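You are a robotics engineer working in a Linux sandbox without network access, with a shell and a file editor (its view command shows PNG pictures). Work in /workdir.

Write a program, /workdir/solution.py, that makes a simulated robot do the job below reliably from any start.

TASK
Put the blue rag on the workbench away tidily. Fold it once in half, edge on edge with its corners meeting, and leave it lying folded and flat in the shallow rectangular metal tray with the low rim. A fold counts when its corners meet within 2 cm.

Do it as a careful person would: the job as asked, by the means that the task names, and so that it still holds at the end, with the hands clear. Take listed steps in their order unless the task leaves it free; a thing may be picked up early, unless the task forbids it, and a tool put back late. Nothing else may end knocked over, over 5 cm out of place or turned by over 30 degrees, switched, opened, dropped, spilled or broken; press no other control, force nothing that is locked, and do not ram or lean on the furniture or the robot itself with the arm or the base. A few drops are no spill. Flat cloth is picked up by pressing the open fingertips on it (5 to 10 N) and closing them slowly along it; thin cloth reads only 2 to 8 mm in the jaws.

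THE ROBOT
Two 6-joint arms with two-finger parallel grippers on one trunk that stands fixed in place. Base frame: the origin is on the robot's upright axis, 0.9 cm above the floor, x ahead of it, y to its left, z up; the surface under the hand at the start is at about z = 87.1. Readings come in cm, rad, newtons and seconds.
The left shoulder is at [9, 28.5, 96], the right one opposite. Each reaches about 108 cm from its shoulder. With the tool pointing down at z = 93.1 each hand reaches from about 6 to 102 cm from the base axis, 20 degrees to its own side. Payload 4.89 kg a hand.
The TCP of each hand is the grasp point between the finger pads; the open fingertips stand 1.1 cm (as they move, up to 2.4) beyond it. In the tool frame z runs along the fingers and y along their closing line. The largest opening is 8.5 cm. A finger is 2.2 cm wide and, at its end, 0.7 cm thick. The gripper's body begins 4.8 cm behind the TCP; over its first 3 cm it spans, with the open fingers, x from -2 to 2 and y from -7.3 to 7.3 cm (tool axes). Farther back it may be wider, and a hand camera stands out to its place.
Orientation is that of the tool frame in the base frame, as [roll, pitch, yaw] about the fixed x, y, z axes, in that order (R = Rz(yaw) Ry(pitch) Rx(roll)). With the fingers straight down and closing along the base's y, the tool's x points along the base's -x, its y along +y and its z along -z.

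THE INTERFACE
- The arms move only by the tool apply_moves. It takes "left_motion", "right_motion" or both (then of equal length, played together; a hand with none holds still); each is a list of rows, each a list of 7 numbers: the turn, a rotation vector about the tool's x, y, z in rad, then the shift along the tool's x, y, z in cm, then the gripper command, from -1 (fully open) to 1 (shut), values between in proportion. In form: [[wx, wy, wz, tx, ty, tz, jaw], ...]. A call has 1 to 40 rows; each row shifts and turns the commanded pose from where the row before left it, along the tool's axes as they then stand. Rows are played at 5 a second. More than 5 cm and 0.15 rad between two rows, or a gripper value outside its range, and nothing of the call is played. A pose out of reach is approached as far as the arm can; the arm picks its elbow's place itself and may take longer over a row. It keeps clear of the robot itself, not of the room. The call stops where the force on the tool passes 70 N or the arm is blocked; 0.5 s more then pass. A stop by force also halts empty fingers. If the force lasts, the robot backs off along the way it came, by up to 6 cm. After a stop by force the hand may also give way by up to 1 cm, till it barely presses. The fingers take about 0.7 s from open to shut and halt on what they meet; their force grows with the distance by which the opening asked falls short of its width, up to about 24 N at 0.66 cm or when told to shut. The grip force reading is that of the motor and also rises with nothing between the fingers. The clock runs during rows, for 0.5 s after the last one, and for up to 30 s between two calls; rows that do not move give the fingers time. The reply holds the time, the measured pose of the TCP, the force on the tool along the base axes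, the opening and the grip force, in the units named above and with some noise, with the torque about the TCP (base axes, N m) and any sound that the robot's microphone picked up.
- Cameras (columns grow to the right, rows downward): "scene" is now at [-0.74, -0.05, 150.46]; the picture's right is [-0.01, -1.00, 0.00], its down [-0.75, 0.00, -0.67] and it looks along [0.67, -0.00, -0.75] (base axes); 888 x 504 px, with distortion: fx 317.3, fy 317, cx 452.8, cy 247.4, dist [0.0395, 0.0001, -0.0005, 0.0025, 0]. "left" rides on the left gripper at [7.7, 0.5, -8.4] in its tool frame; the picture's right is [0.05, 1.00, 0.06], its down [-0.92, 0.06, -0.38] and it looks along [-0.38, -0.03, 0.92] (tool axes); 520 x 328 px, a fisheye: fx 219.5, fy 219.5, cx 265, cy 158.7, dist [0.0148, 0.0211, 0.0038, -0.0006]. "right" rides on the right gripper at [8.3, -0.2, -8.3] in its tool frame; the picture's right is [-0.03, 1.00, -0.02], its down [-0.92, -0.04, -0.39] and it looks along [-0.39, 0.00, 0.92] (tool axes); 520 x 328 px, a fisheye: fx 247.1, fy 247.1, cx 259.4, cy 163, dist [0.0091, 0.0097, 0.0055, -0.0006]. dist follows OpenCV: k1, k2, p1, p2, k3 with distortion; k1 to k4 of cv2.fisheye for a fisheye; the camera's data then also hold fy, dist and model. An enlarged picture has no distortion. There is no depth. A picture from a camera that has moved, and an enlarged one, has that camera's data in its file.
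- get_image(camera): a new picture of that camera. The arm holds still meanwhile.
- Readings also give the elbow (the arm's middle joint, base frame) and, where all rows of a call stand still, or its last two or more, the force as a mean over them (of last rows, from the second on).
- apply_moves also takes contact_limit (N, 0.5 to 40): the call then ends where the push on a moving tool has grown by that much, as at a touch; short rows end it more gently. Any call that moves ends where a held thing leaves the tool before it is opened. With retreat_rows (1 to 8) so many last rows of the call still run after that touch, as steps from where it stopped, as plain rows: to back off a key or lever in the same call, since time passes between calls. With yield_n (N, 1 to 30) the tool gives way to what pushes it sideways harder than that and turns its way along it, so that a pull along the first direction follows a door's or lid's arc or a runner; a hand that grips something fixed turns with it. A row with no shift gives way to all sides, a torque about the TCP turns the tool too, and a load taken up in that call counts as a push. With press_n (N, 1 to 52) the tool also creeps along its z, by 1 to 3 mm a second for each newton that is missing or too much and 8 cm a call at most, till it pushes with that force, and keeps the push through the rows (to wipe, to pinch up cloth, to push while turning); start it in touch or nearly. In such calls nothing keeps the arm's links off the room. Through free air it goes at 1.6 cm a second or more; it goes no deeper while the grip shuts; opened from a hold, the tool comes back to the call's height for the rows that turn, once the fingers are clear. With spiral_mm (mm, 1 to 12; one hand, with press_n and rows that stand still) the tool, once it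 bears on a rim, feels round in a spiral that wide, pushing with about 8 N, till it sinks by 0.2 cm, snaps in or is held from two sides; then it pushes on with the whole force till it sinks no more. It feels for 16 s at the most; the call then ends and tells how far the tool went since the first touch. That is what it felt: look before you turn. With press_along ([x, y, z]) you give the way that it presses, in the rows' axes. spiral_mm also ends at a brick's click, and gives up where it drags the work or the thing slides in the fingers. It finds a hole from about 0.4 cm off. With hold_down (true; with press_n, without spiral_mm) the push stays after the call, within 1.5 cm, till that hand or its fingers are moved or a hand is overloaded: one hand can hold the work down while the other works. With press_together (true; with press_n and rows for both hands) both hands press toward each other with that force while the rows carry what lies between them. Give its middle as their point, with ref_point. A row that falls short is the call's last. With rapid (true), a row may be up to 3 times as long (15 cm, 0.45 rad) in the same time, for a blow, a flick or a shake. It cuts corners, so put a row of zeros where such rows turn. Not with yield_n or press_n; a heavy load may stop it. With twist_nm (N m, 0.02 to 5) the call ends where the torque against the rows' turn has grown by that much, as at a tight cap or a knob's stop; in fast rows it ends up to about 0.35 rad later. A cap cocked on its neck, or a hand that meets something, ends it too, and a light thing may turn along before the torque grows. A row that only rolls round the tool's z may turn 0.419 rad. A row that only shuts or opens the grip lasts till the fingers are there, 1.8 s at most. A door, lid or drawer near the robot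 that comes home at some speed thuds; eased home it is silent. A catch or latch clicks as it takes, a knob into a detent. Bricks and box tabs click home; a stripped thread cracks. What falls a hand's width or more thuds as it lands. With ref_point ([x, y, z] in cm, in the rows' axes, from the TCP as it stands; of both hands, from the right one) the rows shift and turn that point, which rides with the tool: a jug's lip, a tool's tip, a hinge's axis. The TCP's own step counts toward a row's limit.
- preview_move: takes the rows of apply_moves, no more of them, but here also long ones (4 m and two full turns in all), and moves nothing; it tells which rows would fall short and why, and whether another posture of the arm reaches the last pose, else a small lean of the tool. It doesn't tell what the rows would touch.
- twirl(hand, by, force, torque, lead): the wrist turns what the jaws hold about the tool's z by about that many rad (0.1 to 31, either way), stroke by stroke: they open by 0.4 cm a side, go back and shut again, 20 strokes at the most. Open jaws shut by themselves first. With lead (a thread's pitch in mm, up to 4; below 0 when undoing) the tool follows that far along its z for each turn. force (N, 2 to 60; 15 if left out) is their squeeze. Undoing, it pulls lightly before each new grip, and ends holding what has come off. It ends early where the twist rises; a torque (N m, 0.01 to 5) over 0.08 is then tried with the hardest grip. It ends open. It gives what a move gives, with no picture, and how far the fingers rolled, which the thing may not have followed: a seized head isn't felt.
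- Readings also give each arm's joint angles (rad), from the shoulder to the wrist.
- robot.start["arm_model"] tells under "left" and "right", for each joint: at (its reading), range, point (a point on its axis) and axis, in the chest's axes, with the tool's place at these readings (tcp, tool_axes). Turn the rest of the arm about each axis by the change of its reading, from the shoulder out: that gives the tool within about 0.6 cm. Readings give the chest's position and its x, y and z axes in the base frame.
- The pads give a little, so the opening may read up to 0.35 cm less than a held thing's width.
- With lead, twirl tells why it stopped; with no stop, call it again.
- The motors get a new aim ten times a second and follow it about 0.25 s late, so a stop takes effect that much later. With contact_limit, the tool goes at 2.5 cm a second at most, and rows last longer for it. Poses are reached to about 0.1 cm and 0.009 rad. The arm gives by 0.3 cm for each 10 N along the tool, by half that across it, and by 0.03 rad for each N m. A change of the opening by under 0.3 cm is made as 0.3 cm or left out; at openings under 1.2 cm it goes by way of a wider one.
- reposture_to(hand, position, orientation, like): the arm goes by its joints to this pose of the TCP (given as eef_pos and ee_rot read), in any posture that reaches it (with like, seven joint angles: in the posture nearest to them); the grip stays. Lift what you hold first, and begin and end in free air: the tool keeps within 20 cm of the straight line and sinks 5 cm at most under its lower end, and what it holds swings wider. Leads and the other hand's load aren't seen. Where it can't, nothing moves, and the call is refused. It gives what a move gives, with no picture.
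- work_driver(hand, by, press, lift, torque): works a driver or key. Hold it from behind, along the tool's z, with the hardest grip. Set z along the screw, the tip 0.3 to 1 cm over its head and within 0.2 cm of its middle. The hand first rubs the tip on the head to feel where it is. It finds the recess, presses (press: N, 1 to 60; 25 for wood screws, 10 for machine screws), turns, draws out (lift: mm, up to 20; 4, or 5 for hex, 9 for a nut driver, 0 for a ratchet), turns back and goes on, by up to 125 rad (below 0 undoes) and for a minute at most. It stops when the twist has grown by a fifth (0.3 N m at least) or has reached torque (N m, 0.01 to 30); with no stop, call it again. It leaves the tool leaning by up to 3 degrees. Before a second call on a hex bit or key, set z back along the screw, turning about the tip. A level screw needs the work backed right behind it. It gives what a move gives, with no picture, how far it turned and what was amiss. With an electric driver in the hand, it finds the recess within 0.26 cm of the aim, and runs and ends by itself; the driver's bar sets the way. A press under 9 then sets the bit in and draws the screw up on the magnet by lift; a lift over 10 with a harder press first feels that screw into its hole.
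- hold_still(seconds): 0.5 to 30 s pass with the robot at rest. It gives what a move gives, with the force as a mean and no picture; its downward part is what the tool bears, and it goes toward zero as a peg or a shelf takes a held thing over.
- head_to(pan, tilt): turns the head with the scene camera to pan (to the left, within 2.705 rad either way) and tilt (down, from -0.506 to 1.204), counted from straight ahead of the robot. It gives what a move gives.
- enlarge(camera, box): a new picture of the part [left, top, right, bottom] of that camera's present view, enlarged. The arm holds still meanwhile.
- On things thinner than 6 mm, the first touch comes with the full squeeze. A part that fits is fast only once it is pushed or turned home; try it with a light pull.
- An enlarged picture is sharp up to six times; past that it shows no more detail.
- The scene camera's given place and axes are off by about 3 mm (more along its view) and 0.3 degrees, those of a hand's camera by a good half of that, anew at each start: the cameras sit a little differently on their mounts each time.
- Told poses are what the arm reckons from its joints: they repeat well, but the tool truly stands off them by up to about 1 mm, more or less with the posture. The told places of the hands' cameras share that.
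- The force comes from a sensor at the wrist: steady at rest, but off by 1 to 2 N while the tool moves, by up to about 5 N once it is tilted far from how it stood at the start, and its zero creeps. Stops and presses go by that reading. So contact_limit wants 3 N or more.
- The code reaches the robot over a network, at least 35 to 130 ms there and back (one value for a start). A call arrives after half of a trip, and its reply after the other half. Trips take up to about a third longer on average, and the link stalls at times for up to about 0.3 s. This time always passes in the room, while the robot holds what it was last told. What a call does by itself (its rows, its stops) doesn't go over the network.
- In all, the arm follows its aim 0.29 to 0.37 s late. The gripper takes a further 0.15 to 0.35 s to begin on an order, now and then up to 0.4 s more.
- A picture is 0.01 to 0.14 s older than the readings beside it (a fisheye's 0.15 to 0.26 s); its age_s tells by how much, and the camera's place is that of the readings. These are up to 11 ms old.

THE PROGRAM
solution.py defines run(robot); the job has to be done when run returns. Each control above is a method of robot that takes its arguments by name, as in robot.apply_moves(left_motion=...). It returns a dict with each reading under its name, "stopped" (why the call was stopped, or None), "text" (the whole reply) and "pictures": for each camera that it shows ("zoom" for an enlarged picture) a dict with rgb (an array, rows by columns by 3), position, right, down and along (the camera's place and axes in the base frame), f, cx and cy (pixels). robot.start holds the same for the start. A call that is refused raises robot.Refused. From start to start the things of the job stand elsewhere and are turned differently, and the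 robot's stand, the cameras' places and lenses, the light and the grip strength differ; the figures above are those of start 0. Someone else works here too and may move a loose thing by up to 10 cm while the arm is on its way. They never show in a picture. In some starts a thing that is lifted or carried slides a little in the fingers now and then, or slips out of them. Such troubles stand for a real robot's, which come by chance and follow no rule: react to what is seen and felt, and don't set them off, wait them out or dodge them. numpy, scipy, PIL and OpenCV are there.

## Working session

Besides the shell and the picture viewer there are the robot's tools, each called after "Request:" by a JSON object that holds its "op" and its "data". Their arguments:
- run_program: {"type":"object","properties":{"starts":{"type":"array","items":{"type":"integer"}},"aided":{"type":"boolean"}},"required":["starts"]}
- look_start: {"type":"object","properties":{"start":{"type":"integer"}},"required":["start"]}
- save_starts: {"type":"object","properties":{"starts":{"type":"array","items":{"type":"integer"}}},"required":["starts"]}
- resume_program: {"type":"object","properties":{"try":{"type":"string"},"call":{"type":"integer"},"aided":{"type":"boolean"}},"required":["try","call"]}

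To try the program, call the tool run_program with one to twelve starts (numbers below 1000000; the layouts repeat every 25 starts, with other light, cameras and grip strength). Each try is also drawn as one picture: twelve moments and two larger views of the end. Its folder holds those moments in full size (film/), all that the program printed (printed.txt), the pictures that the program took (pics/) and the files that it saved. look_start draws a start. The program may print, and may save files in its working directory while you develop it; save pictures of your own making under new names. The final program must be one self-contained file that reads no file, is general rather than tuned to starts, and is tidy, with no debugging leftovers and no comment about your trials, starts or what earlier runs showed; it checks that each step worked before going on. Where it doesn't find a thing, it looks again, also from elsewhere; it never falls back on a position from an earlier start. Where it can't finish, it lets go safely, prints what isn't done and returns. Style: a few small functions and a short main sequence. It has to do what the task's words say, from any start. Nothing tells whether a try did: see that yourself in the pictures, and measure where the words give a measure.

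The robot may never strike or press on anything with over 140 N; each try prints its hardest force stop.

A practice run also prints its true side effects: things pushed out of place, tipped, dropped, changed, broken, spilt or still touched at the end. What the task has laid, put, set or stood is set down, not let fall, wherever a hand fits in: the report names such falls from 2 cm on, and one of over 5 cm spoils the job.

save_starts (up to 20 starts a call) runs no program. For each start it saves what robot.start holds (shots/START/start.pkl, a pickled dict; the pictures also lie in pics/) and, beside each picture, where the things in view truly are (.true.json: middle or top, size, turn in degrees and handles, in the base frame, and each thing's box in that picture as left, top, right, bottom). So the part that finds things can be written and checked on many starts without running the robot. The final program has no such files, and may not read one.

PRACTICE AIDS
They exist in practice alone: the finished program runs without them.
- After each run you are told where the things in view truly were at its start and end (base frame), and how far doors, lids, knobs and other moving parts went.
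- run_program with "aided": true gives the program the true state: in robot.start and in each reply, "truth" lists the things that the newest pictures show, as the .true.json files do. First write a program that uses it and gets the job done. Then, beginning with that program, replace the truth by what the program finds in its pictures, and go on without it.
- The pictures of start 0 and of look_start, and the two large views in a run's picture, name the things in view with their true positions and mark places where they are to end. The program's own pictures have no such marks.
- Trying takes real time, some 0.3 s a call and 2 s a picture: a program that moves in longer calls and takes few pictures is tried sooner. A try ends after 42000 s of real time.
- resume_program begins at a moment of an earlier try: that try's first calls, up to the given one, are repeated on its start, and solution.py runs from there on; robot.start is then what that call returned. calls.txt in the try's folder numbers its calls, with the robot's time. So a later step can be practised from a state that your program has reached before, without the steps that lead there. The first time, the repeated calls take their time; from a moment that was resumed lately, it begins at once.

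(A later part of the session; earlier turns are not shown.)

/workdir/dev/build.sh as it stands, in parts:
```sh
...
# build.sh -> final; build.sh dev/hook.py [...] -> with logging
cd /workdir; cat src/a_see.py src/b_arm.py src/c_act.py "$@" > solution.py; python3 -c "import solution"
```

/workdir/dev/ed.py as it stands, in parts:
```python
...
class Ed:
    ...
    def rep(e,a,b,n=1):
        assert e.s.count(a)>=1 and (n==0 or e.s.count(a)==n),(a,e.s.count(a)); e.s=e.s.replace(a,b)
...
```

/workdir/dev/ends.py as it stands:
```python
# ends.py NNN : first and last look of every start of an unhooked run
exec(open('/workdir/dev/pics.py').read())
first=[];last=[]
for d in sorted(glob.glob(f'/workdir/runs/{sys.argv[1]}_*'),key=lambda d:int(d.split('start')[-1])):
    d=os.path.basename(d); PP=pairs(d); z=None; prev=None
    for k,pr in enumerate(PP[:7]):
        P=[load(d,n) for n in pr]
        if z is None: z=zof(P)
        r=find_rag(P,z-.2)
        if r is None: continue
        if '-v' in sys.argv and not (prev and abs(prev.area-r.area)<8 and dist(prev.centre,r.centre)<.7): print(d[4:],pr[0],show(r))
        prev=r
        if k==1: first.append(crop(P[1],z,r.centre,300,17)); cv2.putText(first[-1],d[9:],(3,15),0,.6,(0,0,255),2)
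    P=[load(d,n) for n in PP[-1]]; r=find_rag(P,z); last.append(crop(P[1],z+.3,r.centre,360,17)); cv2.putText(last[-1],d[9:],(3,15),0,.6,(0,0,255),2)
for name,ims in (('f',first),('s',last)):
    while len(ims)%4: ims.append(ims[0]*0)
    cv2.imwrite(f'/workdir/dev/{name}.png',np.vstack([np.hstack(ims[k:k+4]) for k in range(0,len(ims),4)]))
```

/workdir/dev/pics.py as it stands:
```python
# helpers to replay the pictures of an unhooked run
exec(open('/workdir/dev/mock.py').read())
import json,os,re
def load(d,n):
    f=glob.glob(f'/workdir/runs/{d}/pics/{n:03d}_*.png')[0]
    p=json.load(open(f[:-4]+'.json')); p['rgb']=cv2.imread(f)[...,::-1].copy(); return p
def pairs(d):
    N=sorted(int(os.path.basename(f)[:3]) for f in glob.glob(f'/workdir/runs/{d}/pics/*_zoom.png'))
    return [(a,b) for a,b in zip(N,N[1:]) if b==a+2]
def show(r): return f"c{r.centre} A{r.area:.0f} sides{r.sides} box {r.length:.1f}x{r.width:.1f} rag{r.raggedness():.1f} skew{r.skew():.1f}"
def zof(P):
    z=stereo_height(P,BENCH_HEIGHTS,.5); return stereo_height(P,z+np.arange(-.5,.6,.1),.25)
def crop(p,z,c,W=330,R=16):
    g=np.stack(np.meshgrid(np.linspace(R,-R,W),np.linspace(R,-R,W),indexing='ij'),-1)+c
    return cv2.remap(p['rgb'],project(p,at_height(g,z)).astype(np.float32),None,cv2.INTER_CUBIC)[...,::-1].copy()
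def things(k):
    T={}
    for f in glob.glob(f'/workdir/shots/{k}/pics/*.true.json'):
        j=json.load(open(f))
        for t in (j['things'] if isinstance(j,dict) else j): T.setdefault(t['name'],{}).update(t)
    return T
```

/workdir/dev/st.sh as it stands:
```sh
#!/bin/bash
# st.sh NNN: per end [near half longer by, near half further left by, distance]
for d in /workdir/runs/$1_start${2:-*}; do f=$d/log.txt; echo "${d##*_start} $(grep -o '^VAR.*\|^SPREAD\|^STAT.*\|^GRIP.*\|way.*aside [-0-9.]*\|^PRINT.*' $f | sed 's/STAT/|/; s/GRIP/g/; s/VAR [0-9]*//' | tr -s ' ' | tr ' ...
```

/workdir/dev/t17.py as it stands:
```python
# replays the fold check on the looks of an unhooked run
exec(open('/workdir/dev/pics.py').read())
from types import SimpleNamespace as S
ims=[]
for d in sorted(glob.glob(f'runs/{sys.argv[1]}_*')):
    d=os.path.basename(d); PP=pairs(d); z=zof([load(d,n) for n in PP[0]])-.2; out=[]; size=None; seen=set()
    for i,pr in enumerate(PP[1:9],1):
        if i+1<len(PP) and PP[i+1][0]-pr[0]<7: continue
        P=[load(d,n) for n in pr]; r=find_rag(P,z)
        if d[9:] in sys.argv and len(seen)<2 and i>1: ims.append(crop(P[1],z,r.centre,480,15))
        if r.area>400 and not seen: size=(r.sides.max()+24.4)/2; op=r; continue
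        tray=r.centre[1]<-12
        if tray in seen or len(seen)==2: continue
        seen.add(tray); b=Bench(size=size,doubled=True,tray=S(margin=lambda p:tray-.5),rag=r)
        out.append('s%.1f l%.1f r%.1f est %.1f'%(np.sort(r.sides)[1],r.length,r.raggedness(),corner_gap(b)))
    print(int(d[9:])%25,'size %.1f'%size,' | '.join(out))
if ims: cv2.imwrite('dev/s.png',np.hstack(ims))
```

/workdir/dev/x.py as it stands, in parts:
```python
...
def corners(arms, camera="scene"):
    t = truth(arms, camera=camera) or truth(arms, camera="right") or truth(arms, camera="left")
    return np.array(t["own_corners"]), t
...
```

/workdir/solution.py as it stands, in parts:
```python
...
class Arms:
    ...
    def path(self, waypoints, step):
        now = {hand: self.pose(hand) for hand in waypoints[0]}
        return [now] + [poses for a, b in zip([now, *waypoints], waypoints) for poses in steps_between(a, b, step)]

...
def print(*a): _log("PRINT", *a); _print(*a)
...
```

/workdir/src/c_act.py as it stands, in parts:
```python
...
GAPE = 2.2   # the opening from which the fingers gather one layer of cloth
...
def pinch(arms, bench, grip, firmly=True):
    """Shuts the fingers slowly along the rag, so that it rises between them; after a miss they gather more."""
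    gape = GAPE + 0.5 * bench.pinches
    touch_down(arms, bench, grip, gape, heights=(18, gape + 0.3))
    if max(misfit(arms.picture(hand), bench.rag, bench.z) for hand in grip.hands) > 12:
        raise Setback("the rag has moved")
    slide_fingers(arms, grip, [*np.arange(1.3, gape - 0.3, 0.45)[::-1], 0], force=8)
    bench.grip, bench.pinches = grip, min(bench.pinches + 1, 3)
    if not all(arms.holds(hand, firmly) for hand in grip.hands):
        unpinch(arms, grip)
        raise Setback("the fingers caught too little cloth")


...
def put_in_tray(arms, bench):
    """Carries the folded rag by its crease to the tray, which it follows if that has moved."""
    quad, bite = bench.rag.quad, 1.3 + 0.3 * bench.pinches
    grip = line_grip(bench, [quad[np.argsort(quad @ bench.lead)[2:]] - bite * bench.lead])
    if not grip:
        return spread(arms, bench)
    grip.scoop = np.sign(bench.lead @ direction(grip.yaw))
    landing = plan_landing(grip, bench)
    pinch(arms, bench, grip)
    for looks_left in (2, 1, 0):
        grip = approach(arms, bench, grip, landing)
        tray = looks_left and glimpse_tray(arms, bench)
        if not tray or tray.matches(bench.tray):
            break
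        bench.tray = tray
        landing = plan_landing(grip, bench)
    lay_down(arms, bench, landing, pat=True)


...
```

```bash
cd /workdir && export OMP_NUM_THREADS=1; dev/st.sh 035 | sed 's/PRINT Setback: the fingers caught too little cloth/MISS/g; s/SPREAD/S/g; s/way -*1 aside [-0-9.]* //g; s/PRINT The rag lies folded in the tray.//' | cut -c1-330; grep "^look c" runs/035_start479/log.txt | head -3 | cut -c1-150;  grep "^look c" runs/035_start504/log.txt | head -2 | cut -c1-150; N=6 W=240 python3 dev/seq.py 035_start479:2-3 035_start504:2-2 035_start493:2-4
```

```text
475  {'miss': [1]} MISS g 0.19 0.16 | L [-0.1 -0.3 0.4] R [ 0. -0.4 0.4] h1.1 g 0.16 0.16 | L [ 0.4 -0.7 0.8] R [ 0. -0.8 0.8] h1.4   box 24.7x12.4 rag0.9 margin 1.8 
476  {'miss': [2]} g 0.17 0.17 | L [ 0. -0.4 0.4] R [-0.1 -0.3 0.4] h1.2 MISS | L [ 0.1 -0.4 0.4] R [ 0.1 -0.4 0.5] h1.2 g 0.25 0.31 | L [ 0.8 -0.3 0.8] R [ 1.6 -0.3 1.6] h1.1   box 24.7x12.1 rag1.0 margin 1.7 
479  None S MISS S g 0.2 0.24 S g 0.16 0.16 g 0.16 0.16 | L [-1.9 -0.2 1.9] R [-1.5 -0.5 1.6] h2.0 g 0.2 0.2 | L [-2.3 -1.1 2.5] R [-1.3 -1.1 1.8] h1.9 S g 0.24 S g 0.32 0.28 S g 0.28 S g 0.32 0.08 S g 0.16 0.12 g 0.16 0.24 | L [-0.2 0.6 0.8] R [-0.4 0.4 0.8] h1.4 g 0.16 0.16 | L [-0.1 0.3 0.4] R [-0.1 0.2 0.6] h1.2   box 24.4x1
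481  {'miss': [1]} MISS g 0.23 0.17 | L [ 0.6 -0.5 0.8] R [ 0.1 -0.5 0.5] h1.4 g 0.17 0.21 | L [ 0.4 -0.5 0.6] R [-0.1 -0.6 0.6] h1.2   box 24.7x12.6 rag0.8 margin 1.3 
484  {'miss': [2]} g 0.29 0.19 | L [ 0.8 -0.4 0.9] R [ 0.2 -0.5 0.6] h1.7 MISS | L [ 0.6 -0.4 0.7] R [ 0.3 -0.4 0.5] h0.9 g 0.38 0.19 | L [-1. -0.5 1.2] R [-0.7 -0.4 0.9] h2.1   box 25.0x12.7 rag0.9 margin 1.3 
490  {'miss': [2]} g 0.19 0.16 | L [ 0. -0.3 0.3] R [-0.1 -0.4 0.5] h1.3 MISS | L [ 0.2 -0.4 0.5] R [ 0.1 -0.4 0.5] h1.0 g 0.16 0.16 | L [ 0.4 -1.1 1.1] R [-0.2 -1.1 1.1] h1.0   box 25.0x12.4 rag0.9 margin 1.5 
493  {'miss': [2, 3]} g 0.26 0.17 | L [ 0.7 -0.4 0.8] R [ 0.2 -0.5 0.5] h1.5 MISS | L [ 0.6 -0.5 0.8] R [ 0.2 -0.5 0.5] h0.8 MISS | L [ 0.3 -0.9 1. ] R [-0.5 -0.9 1. ] h1.0 g 0.33 0.33 | L [-1.1 -0.7 1.3] R [-1.6 -0.7 1.7] h1.5 S g 0.03 0.17 | L [-3.9 12.7 14.1] R [ 2.8 -1. 3.2] h2.2 S g 0.17 S g 0.17 0.17 S g 0.33 S g 0.43 0.17
495  {'miss': [1]} MISS S g 0.35 0.7 g 0.2 0.2 | L [ 0.1 -0.8 0.8] R [-0.4 -0.2 0.5] h1.3 g 0.2 0.2 | L [ 0.8 -1.4 1.6] R [-0.2 -0.7 0.8] h1.1   box 24.4x12.6 rag1.1 margin 1.9 
499  {'miss': [1]} MISS g 0.21 0.21 | L [ 0.8 -0.6 1. ] R [ 0.3 -0.5 0.6] h1.5 g 0.21 0.23 | L [ 0.8 -1.2 1.4] R [-0.8 -1. 1.3] h0.9   box 25.4x12.5 rag1.3 margin 0.8 
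504  None S g 0.28 0.2 g 0.16 0.24 | L [ 0.2 -0.1 0.2] R [-0.1 -0.3 0.4] h1.2 g 0.16 0.2 | L [ 0.6 -0.7 0.9] R [-0.1 -0.7 0.7] h0.8   box 24.8x12.5 rag1.1 margin 1.5 
look c[73.1 -1.7] A482 sides[17.4 23.2 22.6 23.6] box 25.2x22.9 rag2.0 skew0.8 ang[98 84 81 53] open False folded False margin -29.3 z 87.7 size 23.7
look c[73.2 -1.5] A487 sides[18.3 23.4 22.7 23.1] box 25.1x22.9 rag1.9 skew0.7 ang[97 90 78 80] open False folded False margin -29.5 z 87.6 size 23.7
look c[69.9 -1.7] A486 sides[20.4 22.9 20.9 22.7] box 24.3x21.3 rag1.1 skew0.4 ang[ 85 100  92  88] open False folded False margin -29.7 z 87.7 size 2
look c[73.2 -1.5] A495 sides[17.9 23.3 23.2 23.8] box 25.4x23.3 rag2.2 skew0.8 ang[99 87 79 44] open False folded False margin -29.4 z 87.5 size 23.8
look c[71.  -2.8] A543 sides[23.2 23.1 22.9 23.2] box 24.5x24.0 rag1.2 skew0.2 ang[83 96 85 79] open True folded False margin -28.5 z 87.7 size 23.8
```

View /workdir/dev/s.png

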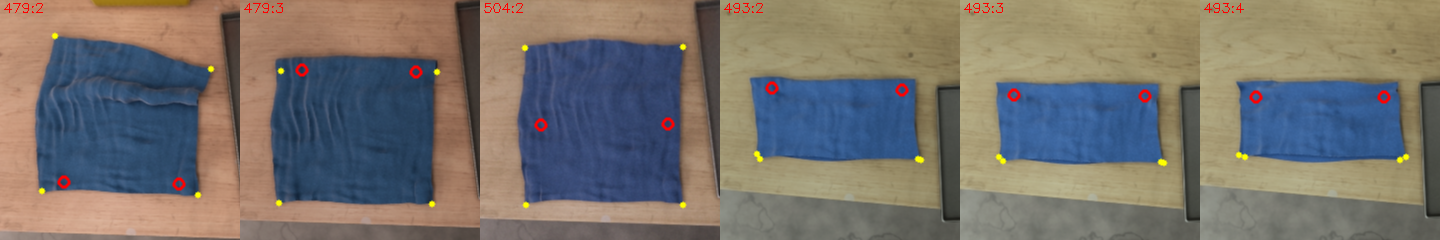

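```bash
cd /workdir && python3 - <<'E'
import sys; sys.path.insert(0,'dev')
from ed import Ed
with Ed('src/c_act.py') as e:
    e.rep("gape = GAPE + 0.5 * bench.pinches","gape = GAPE + 0.35 * bench.pinches")
    e.rep("bench.rag.quad, 1.3 + 0.3 * bench.pinches","bench.rag.quad, 1.25 + 0.15 * bench.pinches")
E
rm -rf dev/src_v13; cp -r src dev/src_v13
cat > dev/gaps.py <<'E'
# gaps.py : paste lines "start [[..4 corners..]]" on stdin
import sys,numpy as np
for l in sys.stdin:
    s,c=l.split(' ',1); C=np.array(eval(c)); d=np.linalg.norm(C-np.roll(C,-1,0),axis=1); print(s,min(d[::2],d[1::2],key=sum).round(2),end='; ')
E
dev/build.sh && OMP_NUM_THREADS=1 OPENBLAS_NUM_THREADS=1 python3 dev/dry.py > /tmp/dry.txt 2>&1; grep -c " ok " /tmp/dry.txt; grep -v " ok " /tmp/dry.txt | tail -5 | cut -c1-200; wc -l solution.py; grep -c "hook\|open(\"" solution.py; python3 -m pyflakes solution.py 2>&1 | head; awk 'length>118' solution.py
```

```text
25
986 solution.py
0
python3.13: No module named pyflakes
```

Request:
{"op": "run_program", "data": {"starts": [610200,623451,631077,644428,652304,667180,673356,688807,694233,701559,718310,726436], "aided": false}}

```text
start 610200: the program ran to its end; ended at 101 s after 65 calls; force stops 0; side effects: none; picture: runs/036_start610200/film.png
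truly, at the start (base frame, cm): blue rag middle [72.2, 10.3, 87.1], its own corners [[61.4, -3.4, 87.1], [85.2, -0.8, 87.2], [82.7, 23.3, 87.1], [58.9, 20.6, 87.2]], 100% lying open; hatch lid pan top [75.8, -22.5, 87.2], turned -3.0 degrees; rough welded bracket middle [59.8, 48.4, 87.7], turned 4.0 degrees; sander switch middle [77.8, 54.8, 91.3], turned to -0.0 degrees (shut 0.0, open 36.0); sanding disc middle [88.3, 56.2, 99.6], turned to 0.0 degrees (shut 0.0, open 360.0); hatch lid pan middle [75.8, -22.5, 87.9], turned -3.0 degrees; rough welded bracket middle [66.5, 67.4, 87.7], turned 44.0 degrees; parts scale tare button middle [89.2, 21.2, 89.0], slid to -0.0 (shut 0.0, open 0.2); parts scale middle [97.9, 26.6, 88.0], turned -91.0 degrees
truly, at the end (base frame, cm): blue rag middle [75.3, -22.8, 87.7], its own corners [[88.4, -17.7, 87.6], [87.6, -17.5, 87.7], [63.5, -16.8, 87.6], [64.3, -16.5, 87.5]], 53% lying open; hatch lid pan top [75.8, -22.5, 87.2], turned -3.0 degrees; hatch lid pan middle [75.8, -22.5, 87.9], turned -3.0 degrees; hand brush middle [99.7, -14.1, 90.9], turned 7.0 degrees; parts bin middle [100.4, 1.1, 93.3], turned -90.0 degrees
truly, parts that move: sander switch turns from 0 (shut) to 36 (open) degrees: -0 at the start, -0 to -0 on the way, -0 at the end; sanding disc turns from 0 (shut) to 360 (open) degrees: 0 at the start, 0 to 0 on the way, 0 at the end; parts scale tare button slides from 0 (shut) to 2 (open) mm: -0 at the start, -0 to -0 on the way, -0 at the end; right workbench drawer slides from 0 (shut) to 385 (open) mm: 0 at the start, 0 to 0 on the way, 0 at the end
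The rag lies folded in the tray.

start 623451: the program ran to its end; ended at 99 s after 65 calls; force stops 0; side effects: none; picture: runs/036_start623451/film.png
truly, at the start (base frame, cm): blue rag middle [73.1, -4.6, 88.0], its own corners [[60.1, -16.3, 88.0], [83.9, -17.7, 88.0], [85.6, 6.4, 88.0], [61.7, 7.8, 88.1]], 100% lying open; hatch lid pan top [70.7, -35.1, 88.1], turned -10.0 degrees; hatch lid pan middle [70.7, -35.1, 88.7], turned -10.0 degrees; rough welded bracket middle [66.9, 36.2, 88.6], turned -19.0 degrees; hand brush middle [96.2, -31.0, 91.8], turned -2.0 degrees; rough welded bracket middle [77.5, 45.0, 88.6], turned 5.0 degrees; right workbench drawer middle [77.7, -5.5, 74.1], slid to 0.0 (shut 0.0, open 38.5)
truly, at the end (base frame, cm): blue rag middle [70.7, -35.5, 88.5], its own corners [[84.4, -32.2, 88.4], [83.5, -32.0, 88.6], [59.8, -27.9, 88.4], [60.7, -27.7, 88.4]], 52% lying open; hatch lid pan top [70.7, -35.1, 88.1], turned -10.0 degrees; hatch lid pan middle [70.7, -35.1, 88.7], turned -10.0 degrees; hand brush middle [96.2, -31.0, 91.8], turned -2.0 degrees
truly, parts that move: right workbench drawer slides from 0 (shut) to 385 (open) mm: 0 at the start, 0 to 0 on the way, 0 at the end; sander switch turns from 0 (shut) to 36 (open) degrees: -0 at the start, -0 to -0 on the way, -0 at the end; sanding disc turns from 0 (shut) to 360 (open) degrees: 0 at the start, 0 to 0 on the way, 0 at the end; parts scale tare button slides from 0 (shut) to 2 (open) mm: -0 at the start, -0 to -0 on the way, -0 at the end
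The rag lies folded in the tray.

start 631077: the program ran to its end; ended at 140 s after 86 calls; force stops 0; side effects: none; picture: runs/036_start631077/film.png
truly, at the start (base frame, cm): blue rag middle [72.5, 2.1, 88.4], its own corners [[61.8, -9.9, 88.3], [85.6, -8.1, 88.3], [73.9, -0.9, 88.8], [61.1, 14.2, 88.3]], 80% lying open; hatch lid pan top [74.3, -24.0, 88.3], turned -11.0 degrees; rough welded bracket middle [71.9, 42.2, 88.8], turned -20.0 degrees; hatch lid pan middle [74.3, -24.0, 89.0], turned -11.0 degrees; sander switch middle [80.1, 47.5, 92.4], turned to -0.0 degrees (shut 0.0, open 36.0); rough welded bracket middle [63.0, 53.7, 88.8], turned -31.0 degrees; sanding disc middle [90.7, 48.6, 100.7], turned to 0.0 degrees (shut 0.0, open 360.0); parts scale tare button middle [93.2, 21.9, 90.1], slid to -0.0 (shut 0.0, open 0.2); right workbench drawer middle [77.7, 3.0, 74.3], slid to 0.0 (shut 0.0, open 38.5); parts scale middle [103.3, 23.4, 89.1], turned -114.0 degrees
truly, at the end (base frame, cm): blue rag middle [74.2, -23.8, 88.8], its own corners [[87.7, -20.5, 88.7], [87.1, -20.5, 89.1], [63.5, -16.3, 88.7], [64.5, -16.2, 88.7]], 52% lying open; hatch lid pan top [74.3, -24.0, 88.3], turned -11.0 degrees; hatch lid pan middle [74.3, -24.0, 89.0], turned -11.0 degrees; hand brush middle [99.4, -14.0, 92.1], turned 6.0 degrees
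truly, parts that move: sander switch turns from 0 (shut) to 36 (open) degrees: -0 at the start, -0 to -0 on the way, -0 at the end; sanding disc turns from 0 (shut) to 360 (open) degrees: 0 at the start, 0 to 0 on the way, 0 at the end; parts scale tare button slides from 0 (shut) to 2 (open) mm: -0 at the start, -0 to -0 on the way, -0 at the end; right workbench drawer slides from 0 (shut) to 385 (open) mm: 0 at the start, 0 to 0 on the way, 0 at the end
The rag lies folded in the tray.

start 644428: the program ran to its end; ended at 103 s after 65 calls; force stops 0; side effects: none; picture: runs/036_start644428/film.png
truly, at the start (base frame, cm): blue rag middle [74.3, 13.7, 89.0], its own corners [[63.7, -0.2, 89.0], [87.4, 2.9, 89.1], [84.5, 26.9, 89.0], [60.8, 23.7, 89.1]], 100% lying open; hatch lid pan top [78.0, -17.4, 89.1], turned 3.0 degrees; rough welded bracket middle [67.9, 53.4, 89.6], turned -12.0 degrees; sander switch middle [79.0, 58.3, 93.2], turned to -0.0 degrees (shut 0.0, open 36.0); rough welded bracket middle [66.8, 67.5, 89.6], turned 13.0 degrees; sanding disc middle [89.4, 59.9, 101.5], turned to 0.0 degrees (shut 0.0, open 360.0); parts scale tare button middle [96.8, 20.3, 90.9], slid to -0.0 (shut 0.0, open 0.2); hatch lid pan middle [78.0, -17.4, 89.8], turned 3.0 degrees; right workbench drawer middle [78.9, 13.7, 75.1], slid to 0.0 (shut 0.0, open 38.5)
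truly, at the end (base frame, cm): blue rag middle [77.8, -17.4, 89.5], its own corners [[90.3, -10.9, 89.4], [89.5, -10.9, 89.6], [65.5, -12.7, 89.5], [66.2, -12.3, 89.4]], 52% lying open; hatch lid pan top [78.0, -17.4, 89.1], turned 3.0 degrees; hatch lid pan middle [78.0, -17.4, 89.8], turned 3.0 degrees; hand brush middle [102.0, -7.4, 92.8], turned 9.0 degrees
truly, parts that move: sander switch turns from 0 (shut) to 36 (open) degrees: -0 at the start, -0 to -0 on the way, -0 at the end; sanding disc turns from 0 (shut) to 360 (open) degrees: 0 at the start, 0 to 0 on the way, 0 at the end; parts scale tare button slides from 0 (shut) to 2 (open) mm: -0 at the start, -0 to -0 on the way, -0 at the end; right workbench drawer slides from 0 (shut) to 385 (open) mm: 0 at the start, 0 to 0 on the way, 0 at the end
The rag lies folded in the tray.

start 652304: the program ran to its end; ended at 145 s after 86 calls; force stops 0; side effects: none; picture: runs/036_start652304/film.png
truly, at the start (base frame, cm): blue rag middle [73.4, -2.1, 87.8], its own corners [[62.1, -14.3, 87.5], [80.1, -15.7, 87.5], [85.8, 7.6, 87.5], [62.2, 9.9, 87.6]], 92% lying open; hatch lid pan top [75.2, -28.2, 87.6], turned 7.0 degrees; hatch lid pan middle [75.2, -28.2, 88.3], turned 7.0 degrees; rough welded bracket middle [74.3, 38.4, 88.1], turned 31.0 degrees; sander switch middle [83.9, 42.2, 91.7], turned to -0.0 degrees (shut 0.0, open 36.0); rough welded bracket middle [66.3, 55.1, 88.1], turned -12.0 degrees
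truly, at the end (base frame, cm): blue rag middle [75.5, -27.8, 88.1], its own corners [[87.4, -20.8, 88.3], [86.8, -20.8, 88.5], [63.3, -23.7, 87.9], [63.8, -23.2, 87.9]], 51% lying open; hatch lid pan top [75.2, -28.2, 87.6], turned 7.0 degrees; hatch lid pan middle [75.2, -28.2, 88.3], turned 7.0 degrees; hand brush middle [99.5, -20.5, 91.3], turned 2.0 degrees
truly, parts that move: sander switch turns from 0 (shut) to 36 (open) degrees: -0 at the start, -0 to -0 on the way, -0 at the end; parts scale tare button slides from 0 (shut) to 2 (open) mm: -0 at the start, -0 to -0 on the way, -0 at the end; sanding disc turns from 0 (shut) to 360 (open) degrees: 0 at the start, 0 to 0 on the way, 0 at the end; right workbench drawer slides from 0 (shut) to 385 (open) mm: 0 at the start, 0 to 0 on the way, 0 at the end
The rag lies folded in the tray.

start 667180: the program ran to its end; ended at 138 s after 86 calls; force stops 0; side effects: none; picture: runs/036_start667180/film.png
truly, at the start (base frame, cm): blue rag middle [75.7, 1.4, 88.6], its own corners [[65.4, -12.8, 88.5], [77.9, 4.0, 89.5], [87.2, 12.9, 88.5], [63.4, 11.3, 88.6]], 85% lying open; hatch lid pan top [68.8, -31.9, 88.6], turned 80.0 degrees; hatch lid pan middle [68.8, -31.9, 89.2], turned 80.0 degrees; rough welded bracket middle [70.3, 39.2, 89.1], turned 55.0 degrees; rough welded bracket middle [65.8, 56.3, 89.1], turned 47.0 degrees; sander switch middle [83.6, 44.9, 92.7], turned to -0.0 degrees (shut 0.0, open 36.0)
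truly, at the end (base frame, cm): blue rag middle [68.6, -32.3, 89.1], its own corners [[61.3, -43.8, 89.5], [61.1, -43.3, 89.4], [65.3, -19.6, 89.2], [64.4, -20.4, 89.3]], 52% lying open; hatch lid pan top [68.8, -31.9, 88.6], turned 80.0 degrees; hatch lid pan middle [68.8, -31.9, 89.2], turned 80.0 degrees
truly, parts that move: sander switch turns from 0 (shut) to 36 (open) degrees: -0 at the start, -0 to -0 on the way, -0 at the end; sanding disc turns from 0 (shut) to 360 (open) degrees: 0 at the start, 0 to 0 on the way, 0 at the end; parts scale tare button slides from 0 (shut) to 2 (open) mm: -0 at the start, -0 to -0 on the way, -0 at the end; right workbench drawer slides from 0 (shut) to 385 (open) mm: 0 at the start, 0 to 0 on the way, 0 at the end
The rag lies folded in the tray.

start 673356: the program ran to its end; ended at 109 s after 70 calls; force stops 0; side effects: none; picture: runs/036_start673356/film.png
truly, at the start (base frame, cm): blue rag middle [79.9, -0.1, 89.0], its own corners [[67.8, -12.8, 89.0], [91.7, -12.3, 89.1], [91.5, 11.8, 89.0], [67.6, 11.4, 89.1]], 100% lying open; hatch lid pan top [76.0, -33.2, 89.1], turned -74.0 degrees; rough welded bracket middle [75.8, 39.1, 89.6], turned 35.0 degrees; hatch lid pan middle [76.0, -33.2, 89.8], turned -74.0 degrees; rough welded bracket middle [74.8, 56.7, 89.6], turned -11.0 degrees
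truly, at the end (base frame, cm): blue rag middle [75.6, -33.8, 89.6], its own corners [[74.6, -47.6, 89.5], [73.1, -47.1, 89.5], [66.5, -23.9, 89.7], [67.3, -24.6, 89.7]], 54% lying open; hatch lid pan top [76.0, -33.2, 89.1], turned -74.0 degrees; hatch lid pan middle [76.0, -33.2, 89.8], turned -74.0 degrees
truly, parts that move: parts scale tare button slides from 0 (shut) to 2 (open) mm: -0 at the start, -0 to -0 on the way, -0 at the end; sanding disc turns from 0 (shut) to 360 (open) degrees: 0 at the start, 0 to 0 on the way, 0 at the end; sander switch turns from 0 (shut) to 36 (open) degrees: -0 at the start, -0 to -0 on the way, -0 at the end; right workbench drawer slides from 0 (shut) to 385 (open) mm: 0 at the start, 0 to 0 on the way, 0 at the end
The rag lies folded in the tray.

start 688807: the program ran to its end; ended at 375 s after 216 calls; force stops 0; side effects: none; picture: runs/036_start688807/film.png
truly, at the start (base frame, cm): blue rag middle [75.0, 11.3, 87.4], its own corners [[64.6, -1.9, 87.3], [88.3, 1.5, 87.3], [79.4, 11.0, 87.5], [62.5, 22.2, 87.4]], 86% lying open; hatch lid pan top [77.2, -22.4, 87.4], turned 3.0 degrees; rough welded bracket middle [66.4, 53.8, 87.8], turned 42.0 degrees; sander switch middle [78.2, 56.6, 91.5], turned to -0.0 degrees (shut 0.0, open 36.0); rough welded bracket middle [61.5, 67.8, 87.8], turned -33.0 degrees; sanding disc middle [88.6, 58.6, 99.7], turned to 0.0 degrees (shut 0.0, open 360.0); hatch lid pan middle [77.2, -22.4, 88.0], turned 3.0 degrees
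truly, at the end (base frame, cm): blue rag middle [77.0, -22.4, 87.9], its own corners [[88.7, -15.5, 87.8], [65.4, -17.9, 88.0], [65.2, -18.0, 89.1], [88.0, -16.0, 88.2]], 51% lying open; hatch lid pan top [77.2, -22.4, 87.4], turned 3.0 degrees; hatch lid pan middle [77.2, -22.4, 88.0], turned 3.0 degrees; hand brush middle [103.4, -11.9, 91.1], turned 10.0 degrees
truly, parts that move: sander switch turns from 0 (shut) to 36 (open) degrees: -0 at the start, -0 to -0 on the way, -0 at the end; sanding disc turns from 0 (shut) to 360 (open) degrees: 0 at the start, 0 to 0 on the way, 0 at the end; parts scale tare button slides from 0 (shut) to 2 (open) mm: -0 at the start, -0 to -0 on the way, -0 at the end; right workbench drawer slides from 0 (shut) to 385 (open) mm: 0 at the start, 0 to 0 on the way, 0 at the end
The rag lies folded in the tray.

start 694233: the program ran to its end; ended at 109 s after 65 calls; force stops 0; side effects: none; picture: runs/036_start694233/film.png
truly, at the start (base frame, cm): blue rag middle [78.8, 13.6, 88.1], its own corners [[68.2, -0.3, 88.1], [91.9, 2.8, 88.1], [89.0, 26.7, 88.1], [65.3, 23.7, 88.2]], 100% lying open; hatch lid pan top [83.1, -13.7, 88.2], turned 10.0 degrees; rough welded bracket middle [70.8, 51.0, 88.7], turned 75.0 degrees; hatch lid pan middle [83.1, -13.7, 88.8], turned 10.0 degrees; rough welded bracket middle [70.4, 67.2, 88.7], turned 46.0 degrees; sander switch middle [83.6, 58.1, 92.3], turned to -0.0 degrees (shut 0.0, open 36.0); sanding disc middle [94.1, 59.8, 100.5], turned to 0.0 degrees (shut 0.0, open 360.0)
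truly, at the end (base frame, cm): blue rag middle [83.1, -13.3, 88.7], its own corners [[94.8, -5.7, 88.5], [94.2, -5.7, 88.6], [70.4, -9.6, 88.6], [71.0, -9.4, 88.5]], 52% lying open; hatch lid pan top [83.1, -13.7, 88.2], turned 10.0 degrees; hatch lid pan middle [83.1, -13.7, 88.8], turned 10.0 degrees; hand brush middle [106.1, -3.4, 91.9], turned 8.0 degrees
truly, parts that move: sander switch turns from 0 (shut) to 36 (open) degrees: -0 at the start, -0 to -0 on the way, -0 at the end; sanding disc turns from 0 (shut) to 360 (open) degrees: 0 at the start, 0 to 0 on the way, 0 at the end; parts scale tare button slides from 0 (shut) to 2 (open) mm: -0 at the start, -0 to -0 on the way, -0 at the end; right workbench drawer slides from 0 (shut) to 385 (open) mm: 0 at the start, 0 to 0 on the way, 0 at the end
The rag lies folded in the tray.

start 701559: the program ran to its end; ended at 114 s after 70 calls; force stops 0; side effects: none; picture: runs/036_start701559/film.png
truly, at the start (base frame, cm): blue rag middle [78.0, 1.3, 87.8], its own corners [[65.9, -11.3, 87.8], [89.8, -11.0, 87.8], [89.6, 13.2, 87.8], [65.7, 12.8, 87.8]], 100% lying open; hatch lid pan top [73.4, -28.9, 87.9], turned -79.0 degrees; hatch lid pan middle [73.4, -28.9, 88.5], turned -79.0 degrees; rough welded bracket middle [70.4, 36.5, 88.3], turned 64.0 degrees; rough welded bracket middle [79.5, 51.2, 88.3], turned -23.0 degrees
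truly, at the end (base frame, cm): blue rag middle [73.2, -29.0, 88.3], its own corners [[69.4, -42.4, 88.4], [69.6, -42.0, 88.2], [66.0, -18.2, 88.2], [65.9, -18.5, 88.4]], 52% lying open; hatch lid pan top [73.4, -28.9, 87.9], turned -79.0 degrees; hatch lid pan middle [73.4, -28.9, 88.5], turned -79.0 degrees; hand brush middle [103.0, -24.7, 91.6], turned 2.0 degrees
truly, parts that move: sanding disc turns from 0 (shut) to 360 (open) degrees: 0 at the start, 0 to 0 on the way, 0 at the end; sander switch turns from 0 (shut) to 36 (open) degrees: -0 at the start, -0 to -0 on the way, -0 at the end; parts scale tare button slides from 0 (shut) to 2 (open) mm: -0 at the start, -0 to -0 on the way, -0 at the end; right workbench drawer slides from 0 (shut) to 385 (open) mm: 0 at the start, 0 to 0 on the way, 0 at the end
The rag lies folded in the tray.

start 718310: the program ran to its end; ended at 150 s after 86 calls; force stops 0; side effects: none; picture: runs/036_start718310/film.png
truly, at the start (base frame, cm): blue rag middle [79.9, 8.3, 87.8], its own corners [[71.1, -7.0, 87.5], [93.9, 0.4, 87.5], [86.4, 23.1, 87.5], [67.3, 16.8, 87.6]], 93% lying open; hatch lid pan top [84.1, -25.2, 87.6], turned 7.0 degrees; hatch lid pan middle [84.1, -25.2, 88.2], turned 7.0 degrees; rough welded bracket middle [67.1, 45.3, 88.1], turned 48.0 degrees
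truly, at the end (base frame, cm): blue rag middle [84.0, -25.8, 88.1], its own corners [[95.1, -17.8, 87.9], [95.2, -19.3, 88.2], [71.4, -22.5, 88.2], [71.8, -21.9, 88.0]], 51% lying open; hatch lid pan top [84.1, -25.2, 87.6], turned 7.0 degrees; hatch lid pan middle [84.1, -25.2, 88.2], turned 7.0 degrees; hand brush middle [108.1, -17.1, 91.3], turned 8.0 degrees
truly, parts that move: parts scale tare button slides from 0 (shut) to 2 (open) mm: -0 at the start, -0 to -0 on the way, -0 at the end; sanding disc turns from 0 (shut) to 360 (open) degrees: 0 at the start, 0 to 0 on the way, 0 at the end; sander switch turns from 0 (shut) to 36 (open) degrees: -0 at the start, -0 to -0 on the way, -0 at the end; right workbench drawer slides from 0 (shut) to 385 (open) mm: 0 at the start, 0 to 0 on the way, 0 at the end
The rag lies folded in the tray.

start 726436: the program ran to its end; ended at 111 s after 65 calls; force stops 0; side effects: none; picture: runs/036_start726436/film.png
truly, at the start (base frame, cm): blue rag middle [77.1, -0.1, 88.1], its own corners [[64.6, -12.4, 88.1], [88.5, -12.8, 88.1], [89.1, 11.4, 88.1], [65.2, 11.8, 88.1]], 100% lying open; hatch lid pan top [74.4, -27.7, 88.2], turned 6.0 degrees; hatch lid pan middle [74.4, -27.7, 88.8], turned 6.0 degrees; rough welded bracket middle [71.5, 41.4, 88.6], turned -2.0 degrees
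truly, at the end (base frame, cm): blue rag middle [74.6, -27.2, 88.7], its own corners [[86.8, -20.3, 88.5], [86.1, -20.2, 88.6], [62.1, -22.9, 88.5], [62.7, -22.6, 88.5]], 52% lying open; hatch lid pan top [74.4, -27.7, 88.2], turned 6.0 degrees; hatch lid pan middle [74.4, -27.7, 88.8], turned 6.0 degrees; hand brush middle [101.7, -19.8, 91.9], turned 0.0 degrees
truly, parts that move: sanding disc turns from 0 (shut) to 360 (open) degrees: 0 at the start, 0 to 0 on the way, 0 at the end; sander switch turns from 0 (shut) to 36 (open) degrees: -0 at the start, -0 to -0 on the way, -0 at the end; parts scale tare button slides from 0 (shut) to 2 (open) mm: -0 at the start, -0 to -0 on the way, -0 at the end; right workbench drawer slides from 0 (shut) to 385 (open) mm: 0 at the start, 0 to 0 on the way, 0 at the end
The rag lies folded in the tray.
```

```bash
cd /workdir && export OMP_NUM_THREADS=1; python3 dev/gaps.py <<'E'
610200 [[88.4,-17.7,87.6],[87.6,-17.5,87.7],[63.5,-16.8,87.6],[64.3,-16.5,87.5]]
623451 [[84.4,-32.2,88.4],[83.5,-32.0,88.6],[59.8,-27.9,88.4],[60.7,-27.7,88.4]]
631077 [[87.7,-20.5,88.7],[87.1,-20.5,89.1],[63.5,-16.3,88.7],[64.5,-16.2,88.7]]
644428 [[90.3,-10.9,89.4],[89.5,-10.9,89.6],[65.5,-12.7,89.5],[66.2,-12.3,89.4]]
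652304 [[87.4,-20.8,88.3],[86.8,-20.8,88.5],[63.3,-23.7,87.9],[63.8,-23.2,87.9]]
667180 [[61.3,-43.8,89.5],[61.1,-43.3,89.4],[65.3,-19.6,89.2],[64.4,-20.4,89.3]]
673356 [[74.6,-47.6,89.5],[73.1,-47.1,89.5],[66.5,-23.9,89.7],[67.3,-24.6,89.7]]
688807 [[88.7,-15.5,87.8],[65.4,-17.9,88.0],[65.2,-18.0,89.1],[88.0,-16.0,88.2]]
694233 [[94.8,-5.7,88.5],[94.2,-5.7,88.6],[70.4,-9.6,88.6],[71.0,-9.4,88.5]]
701559 [[69.4,-42.4,88.4],[69.6,-42.0,88.2],[66.0,-18.2,88.2],[65.9,-18.5,88.4]]
718310 [[95.1,-17.8,87.9],[95.2,-19.3,88.2],[71.4,-22.5,88.2],[71.8,-21.9,88.0]]
726436 [[86.8,-20.3,88.5],[86.1,-20.2,88.6],[62.1,-22.9,88.5],[62.7,-22.6,88.5]]
E
python3 dev/ends.py 036; cp dev/s.png dev/e.png; N=6 W=240 python3 dev/seq2.py 036_start688807; python3 -c "
import cv2,numpy as np
a=cv2.imread('dev/e.png');b=cv2.imread('dev/s.png');cv2.imwrite('dev/s.png',cv2.resize(np.vstack([a,b]),None,fx=.85,fy=.85,interpolation=cv2.INTER_AREA))"
```

```text
610200 [0.83 0.86]; 623451 [0.94 0.92]; 631077 [0.72 1.  ]; 644428 [0.82 0.81]; 652304 [0.63 0.71]; 667180 [0.55 1.21]; 673356 [1.58 1.06]; 688807 [1.12 0.95]; 694233 [0.61 0.64]; 701559 [0.49 0.37]; 718310 [1.53 0.75]; 726436 [0.71 0.67]; 
```

View /workdir/dev/s.png

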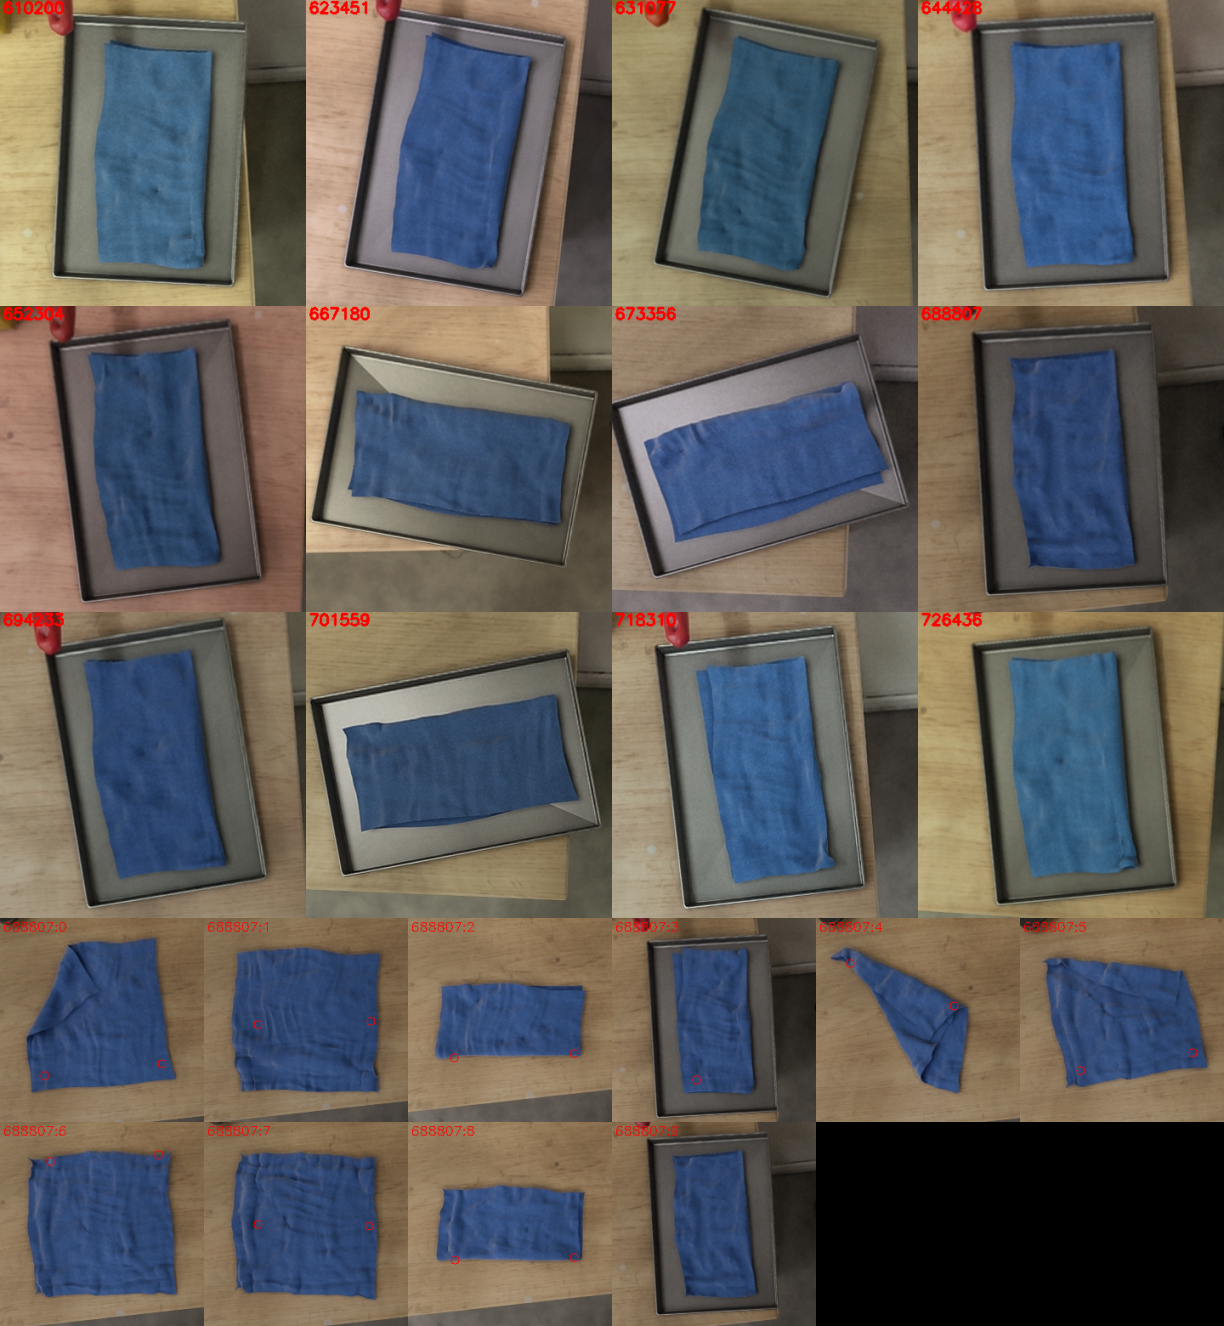

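```bash
cd /workdir && export OMP_NUM_THREADS=1; python3 dev/t17.py 036 673356 718310 | cut -c1-90; python3 -c "
import cv2;a=cv2.imread('dev/s.png');cv2.imwrite('dev/s.png',cv2.resize(a,None,fx=.65,fy=.65,interpolation=cv2.INTER_AREA))"
```

```text
0 size 23.9 s11.2 l24.4 r0.9 est 0.6 | s11.7 l24.5 r0.8 est 0.3
1 size 24.1 s11.9 l24.5 r0.7 est 1.2 | s11.5 l25.3 r0.9 est 1.1
2 size 23.9 s11.4 l24.6 r0.9 est 0.8 | s11.7 l24.5 r0.8 est 0.5
3 size 24.2 s12.0 l25.1 r0.9 est 1.7 | s11.8 l25.6 r0.9 est 1.3
4 size 23.8 s11.5 l24.5 r0.9 est 1.1 | s11.7 l25.0 r0.8 est 1.1
5 size 23.7 s11.5 l24.0 r0.5 est 0.6 | s11.2 l24.4 r0.9 est 0.4
6 size 24.1 s11.3 l24.5 r0.7 est 0.5 | s11.0 l25.2 r1.1 est 0.8
7 size 23.9 s11.7 l24.8 r0.9 est 1.4 | s12.4 l24.5 r1.0 est 2.2
8 size 24.1 s11.5 l24.6 r0.8 est 0.6 | s11.9 l25.1 r0.8 est 0.9
9 size 24.1 s11.7 l24.7 r0.6 est 1.0 | s11.9 l24.8 r0.9 est 0.6
10 size 24.1 s11.4 l24.0 r0.5 est 0.0 | s11.9 l24.2 r0.7 est 0.7
11 size 24.1 s11.5 l24.7 r0.8 est 0.8 | s11.7 l25.2 r0.9 est 1.0
```

View /workdir/dev/s.png

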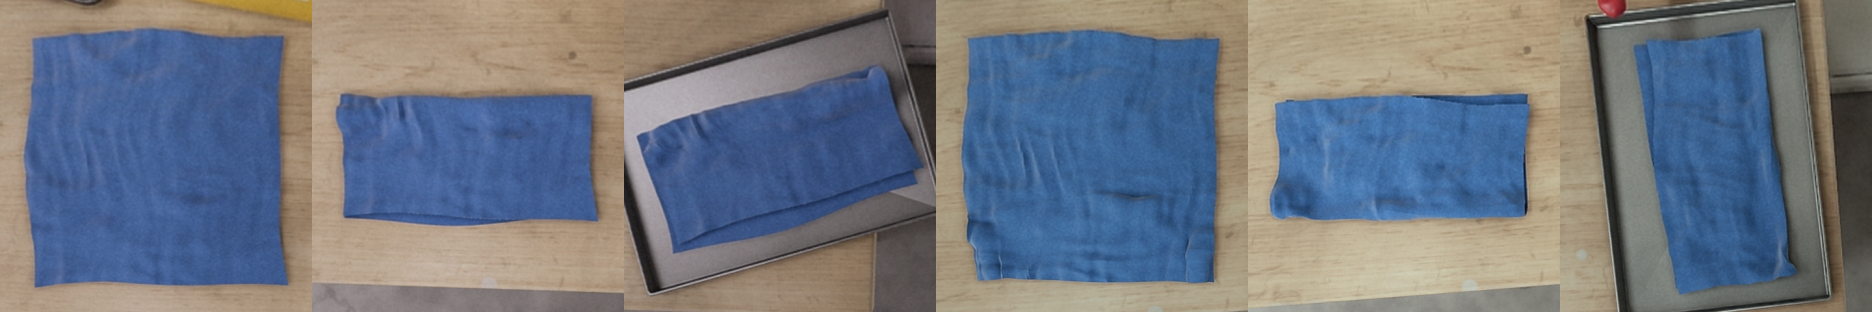

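```bash
cd /workdir && python3 - <<'E'
import sys; sys.path.insert(0,'dev')
from ed import Ed
with Ed('src/c_act.py') as e:
    e.rep("bench.rag.quad, 1.25 + 0.15 * bench.pinches","bench.rag.quad, 1.1 + 0.15 * bench.pinches")
E
rm -rf dev/src_v14; cp -r src dev/src_v14
dev/build.sh && OMP_NUM_THREADS=1 OPENBLAS_NUM_THREADS=1 python3 dev/dry.py > /tmp/dry.txt 2>&1; grep -c " ok " /tmp/dry.txt; grep -v " ok " /tmp/dry.txt | tail -5 | cut -c1-200
python3 -c "
import random; random.seed(5); S=[25*random.randrange(29300,39900)+k for k in range(25)]; print(S[12:24]); print(S[24:]+S[:11]); print(S[11])"
```

```text
25
[833487, 888463, 955214, 774265, 967591, 834642, 737868, 821269, 899695, 846996, 807097, 892023]
[797874, 987625, 837126, 879352, 949603, 744379, 923205, 834506, 753732, 796733, 778859, 884785]
924636
```

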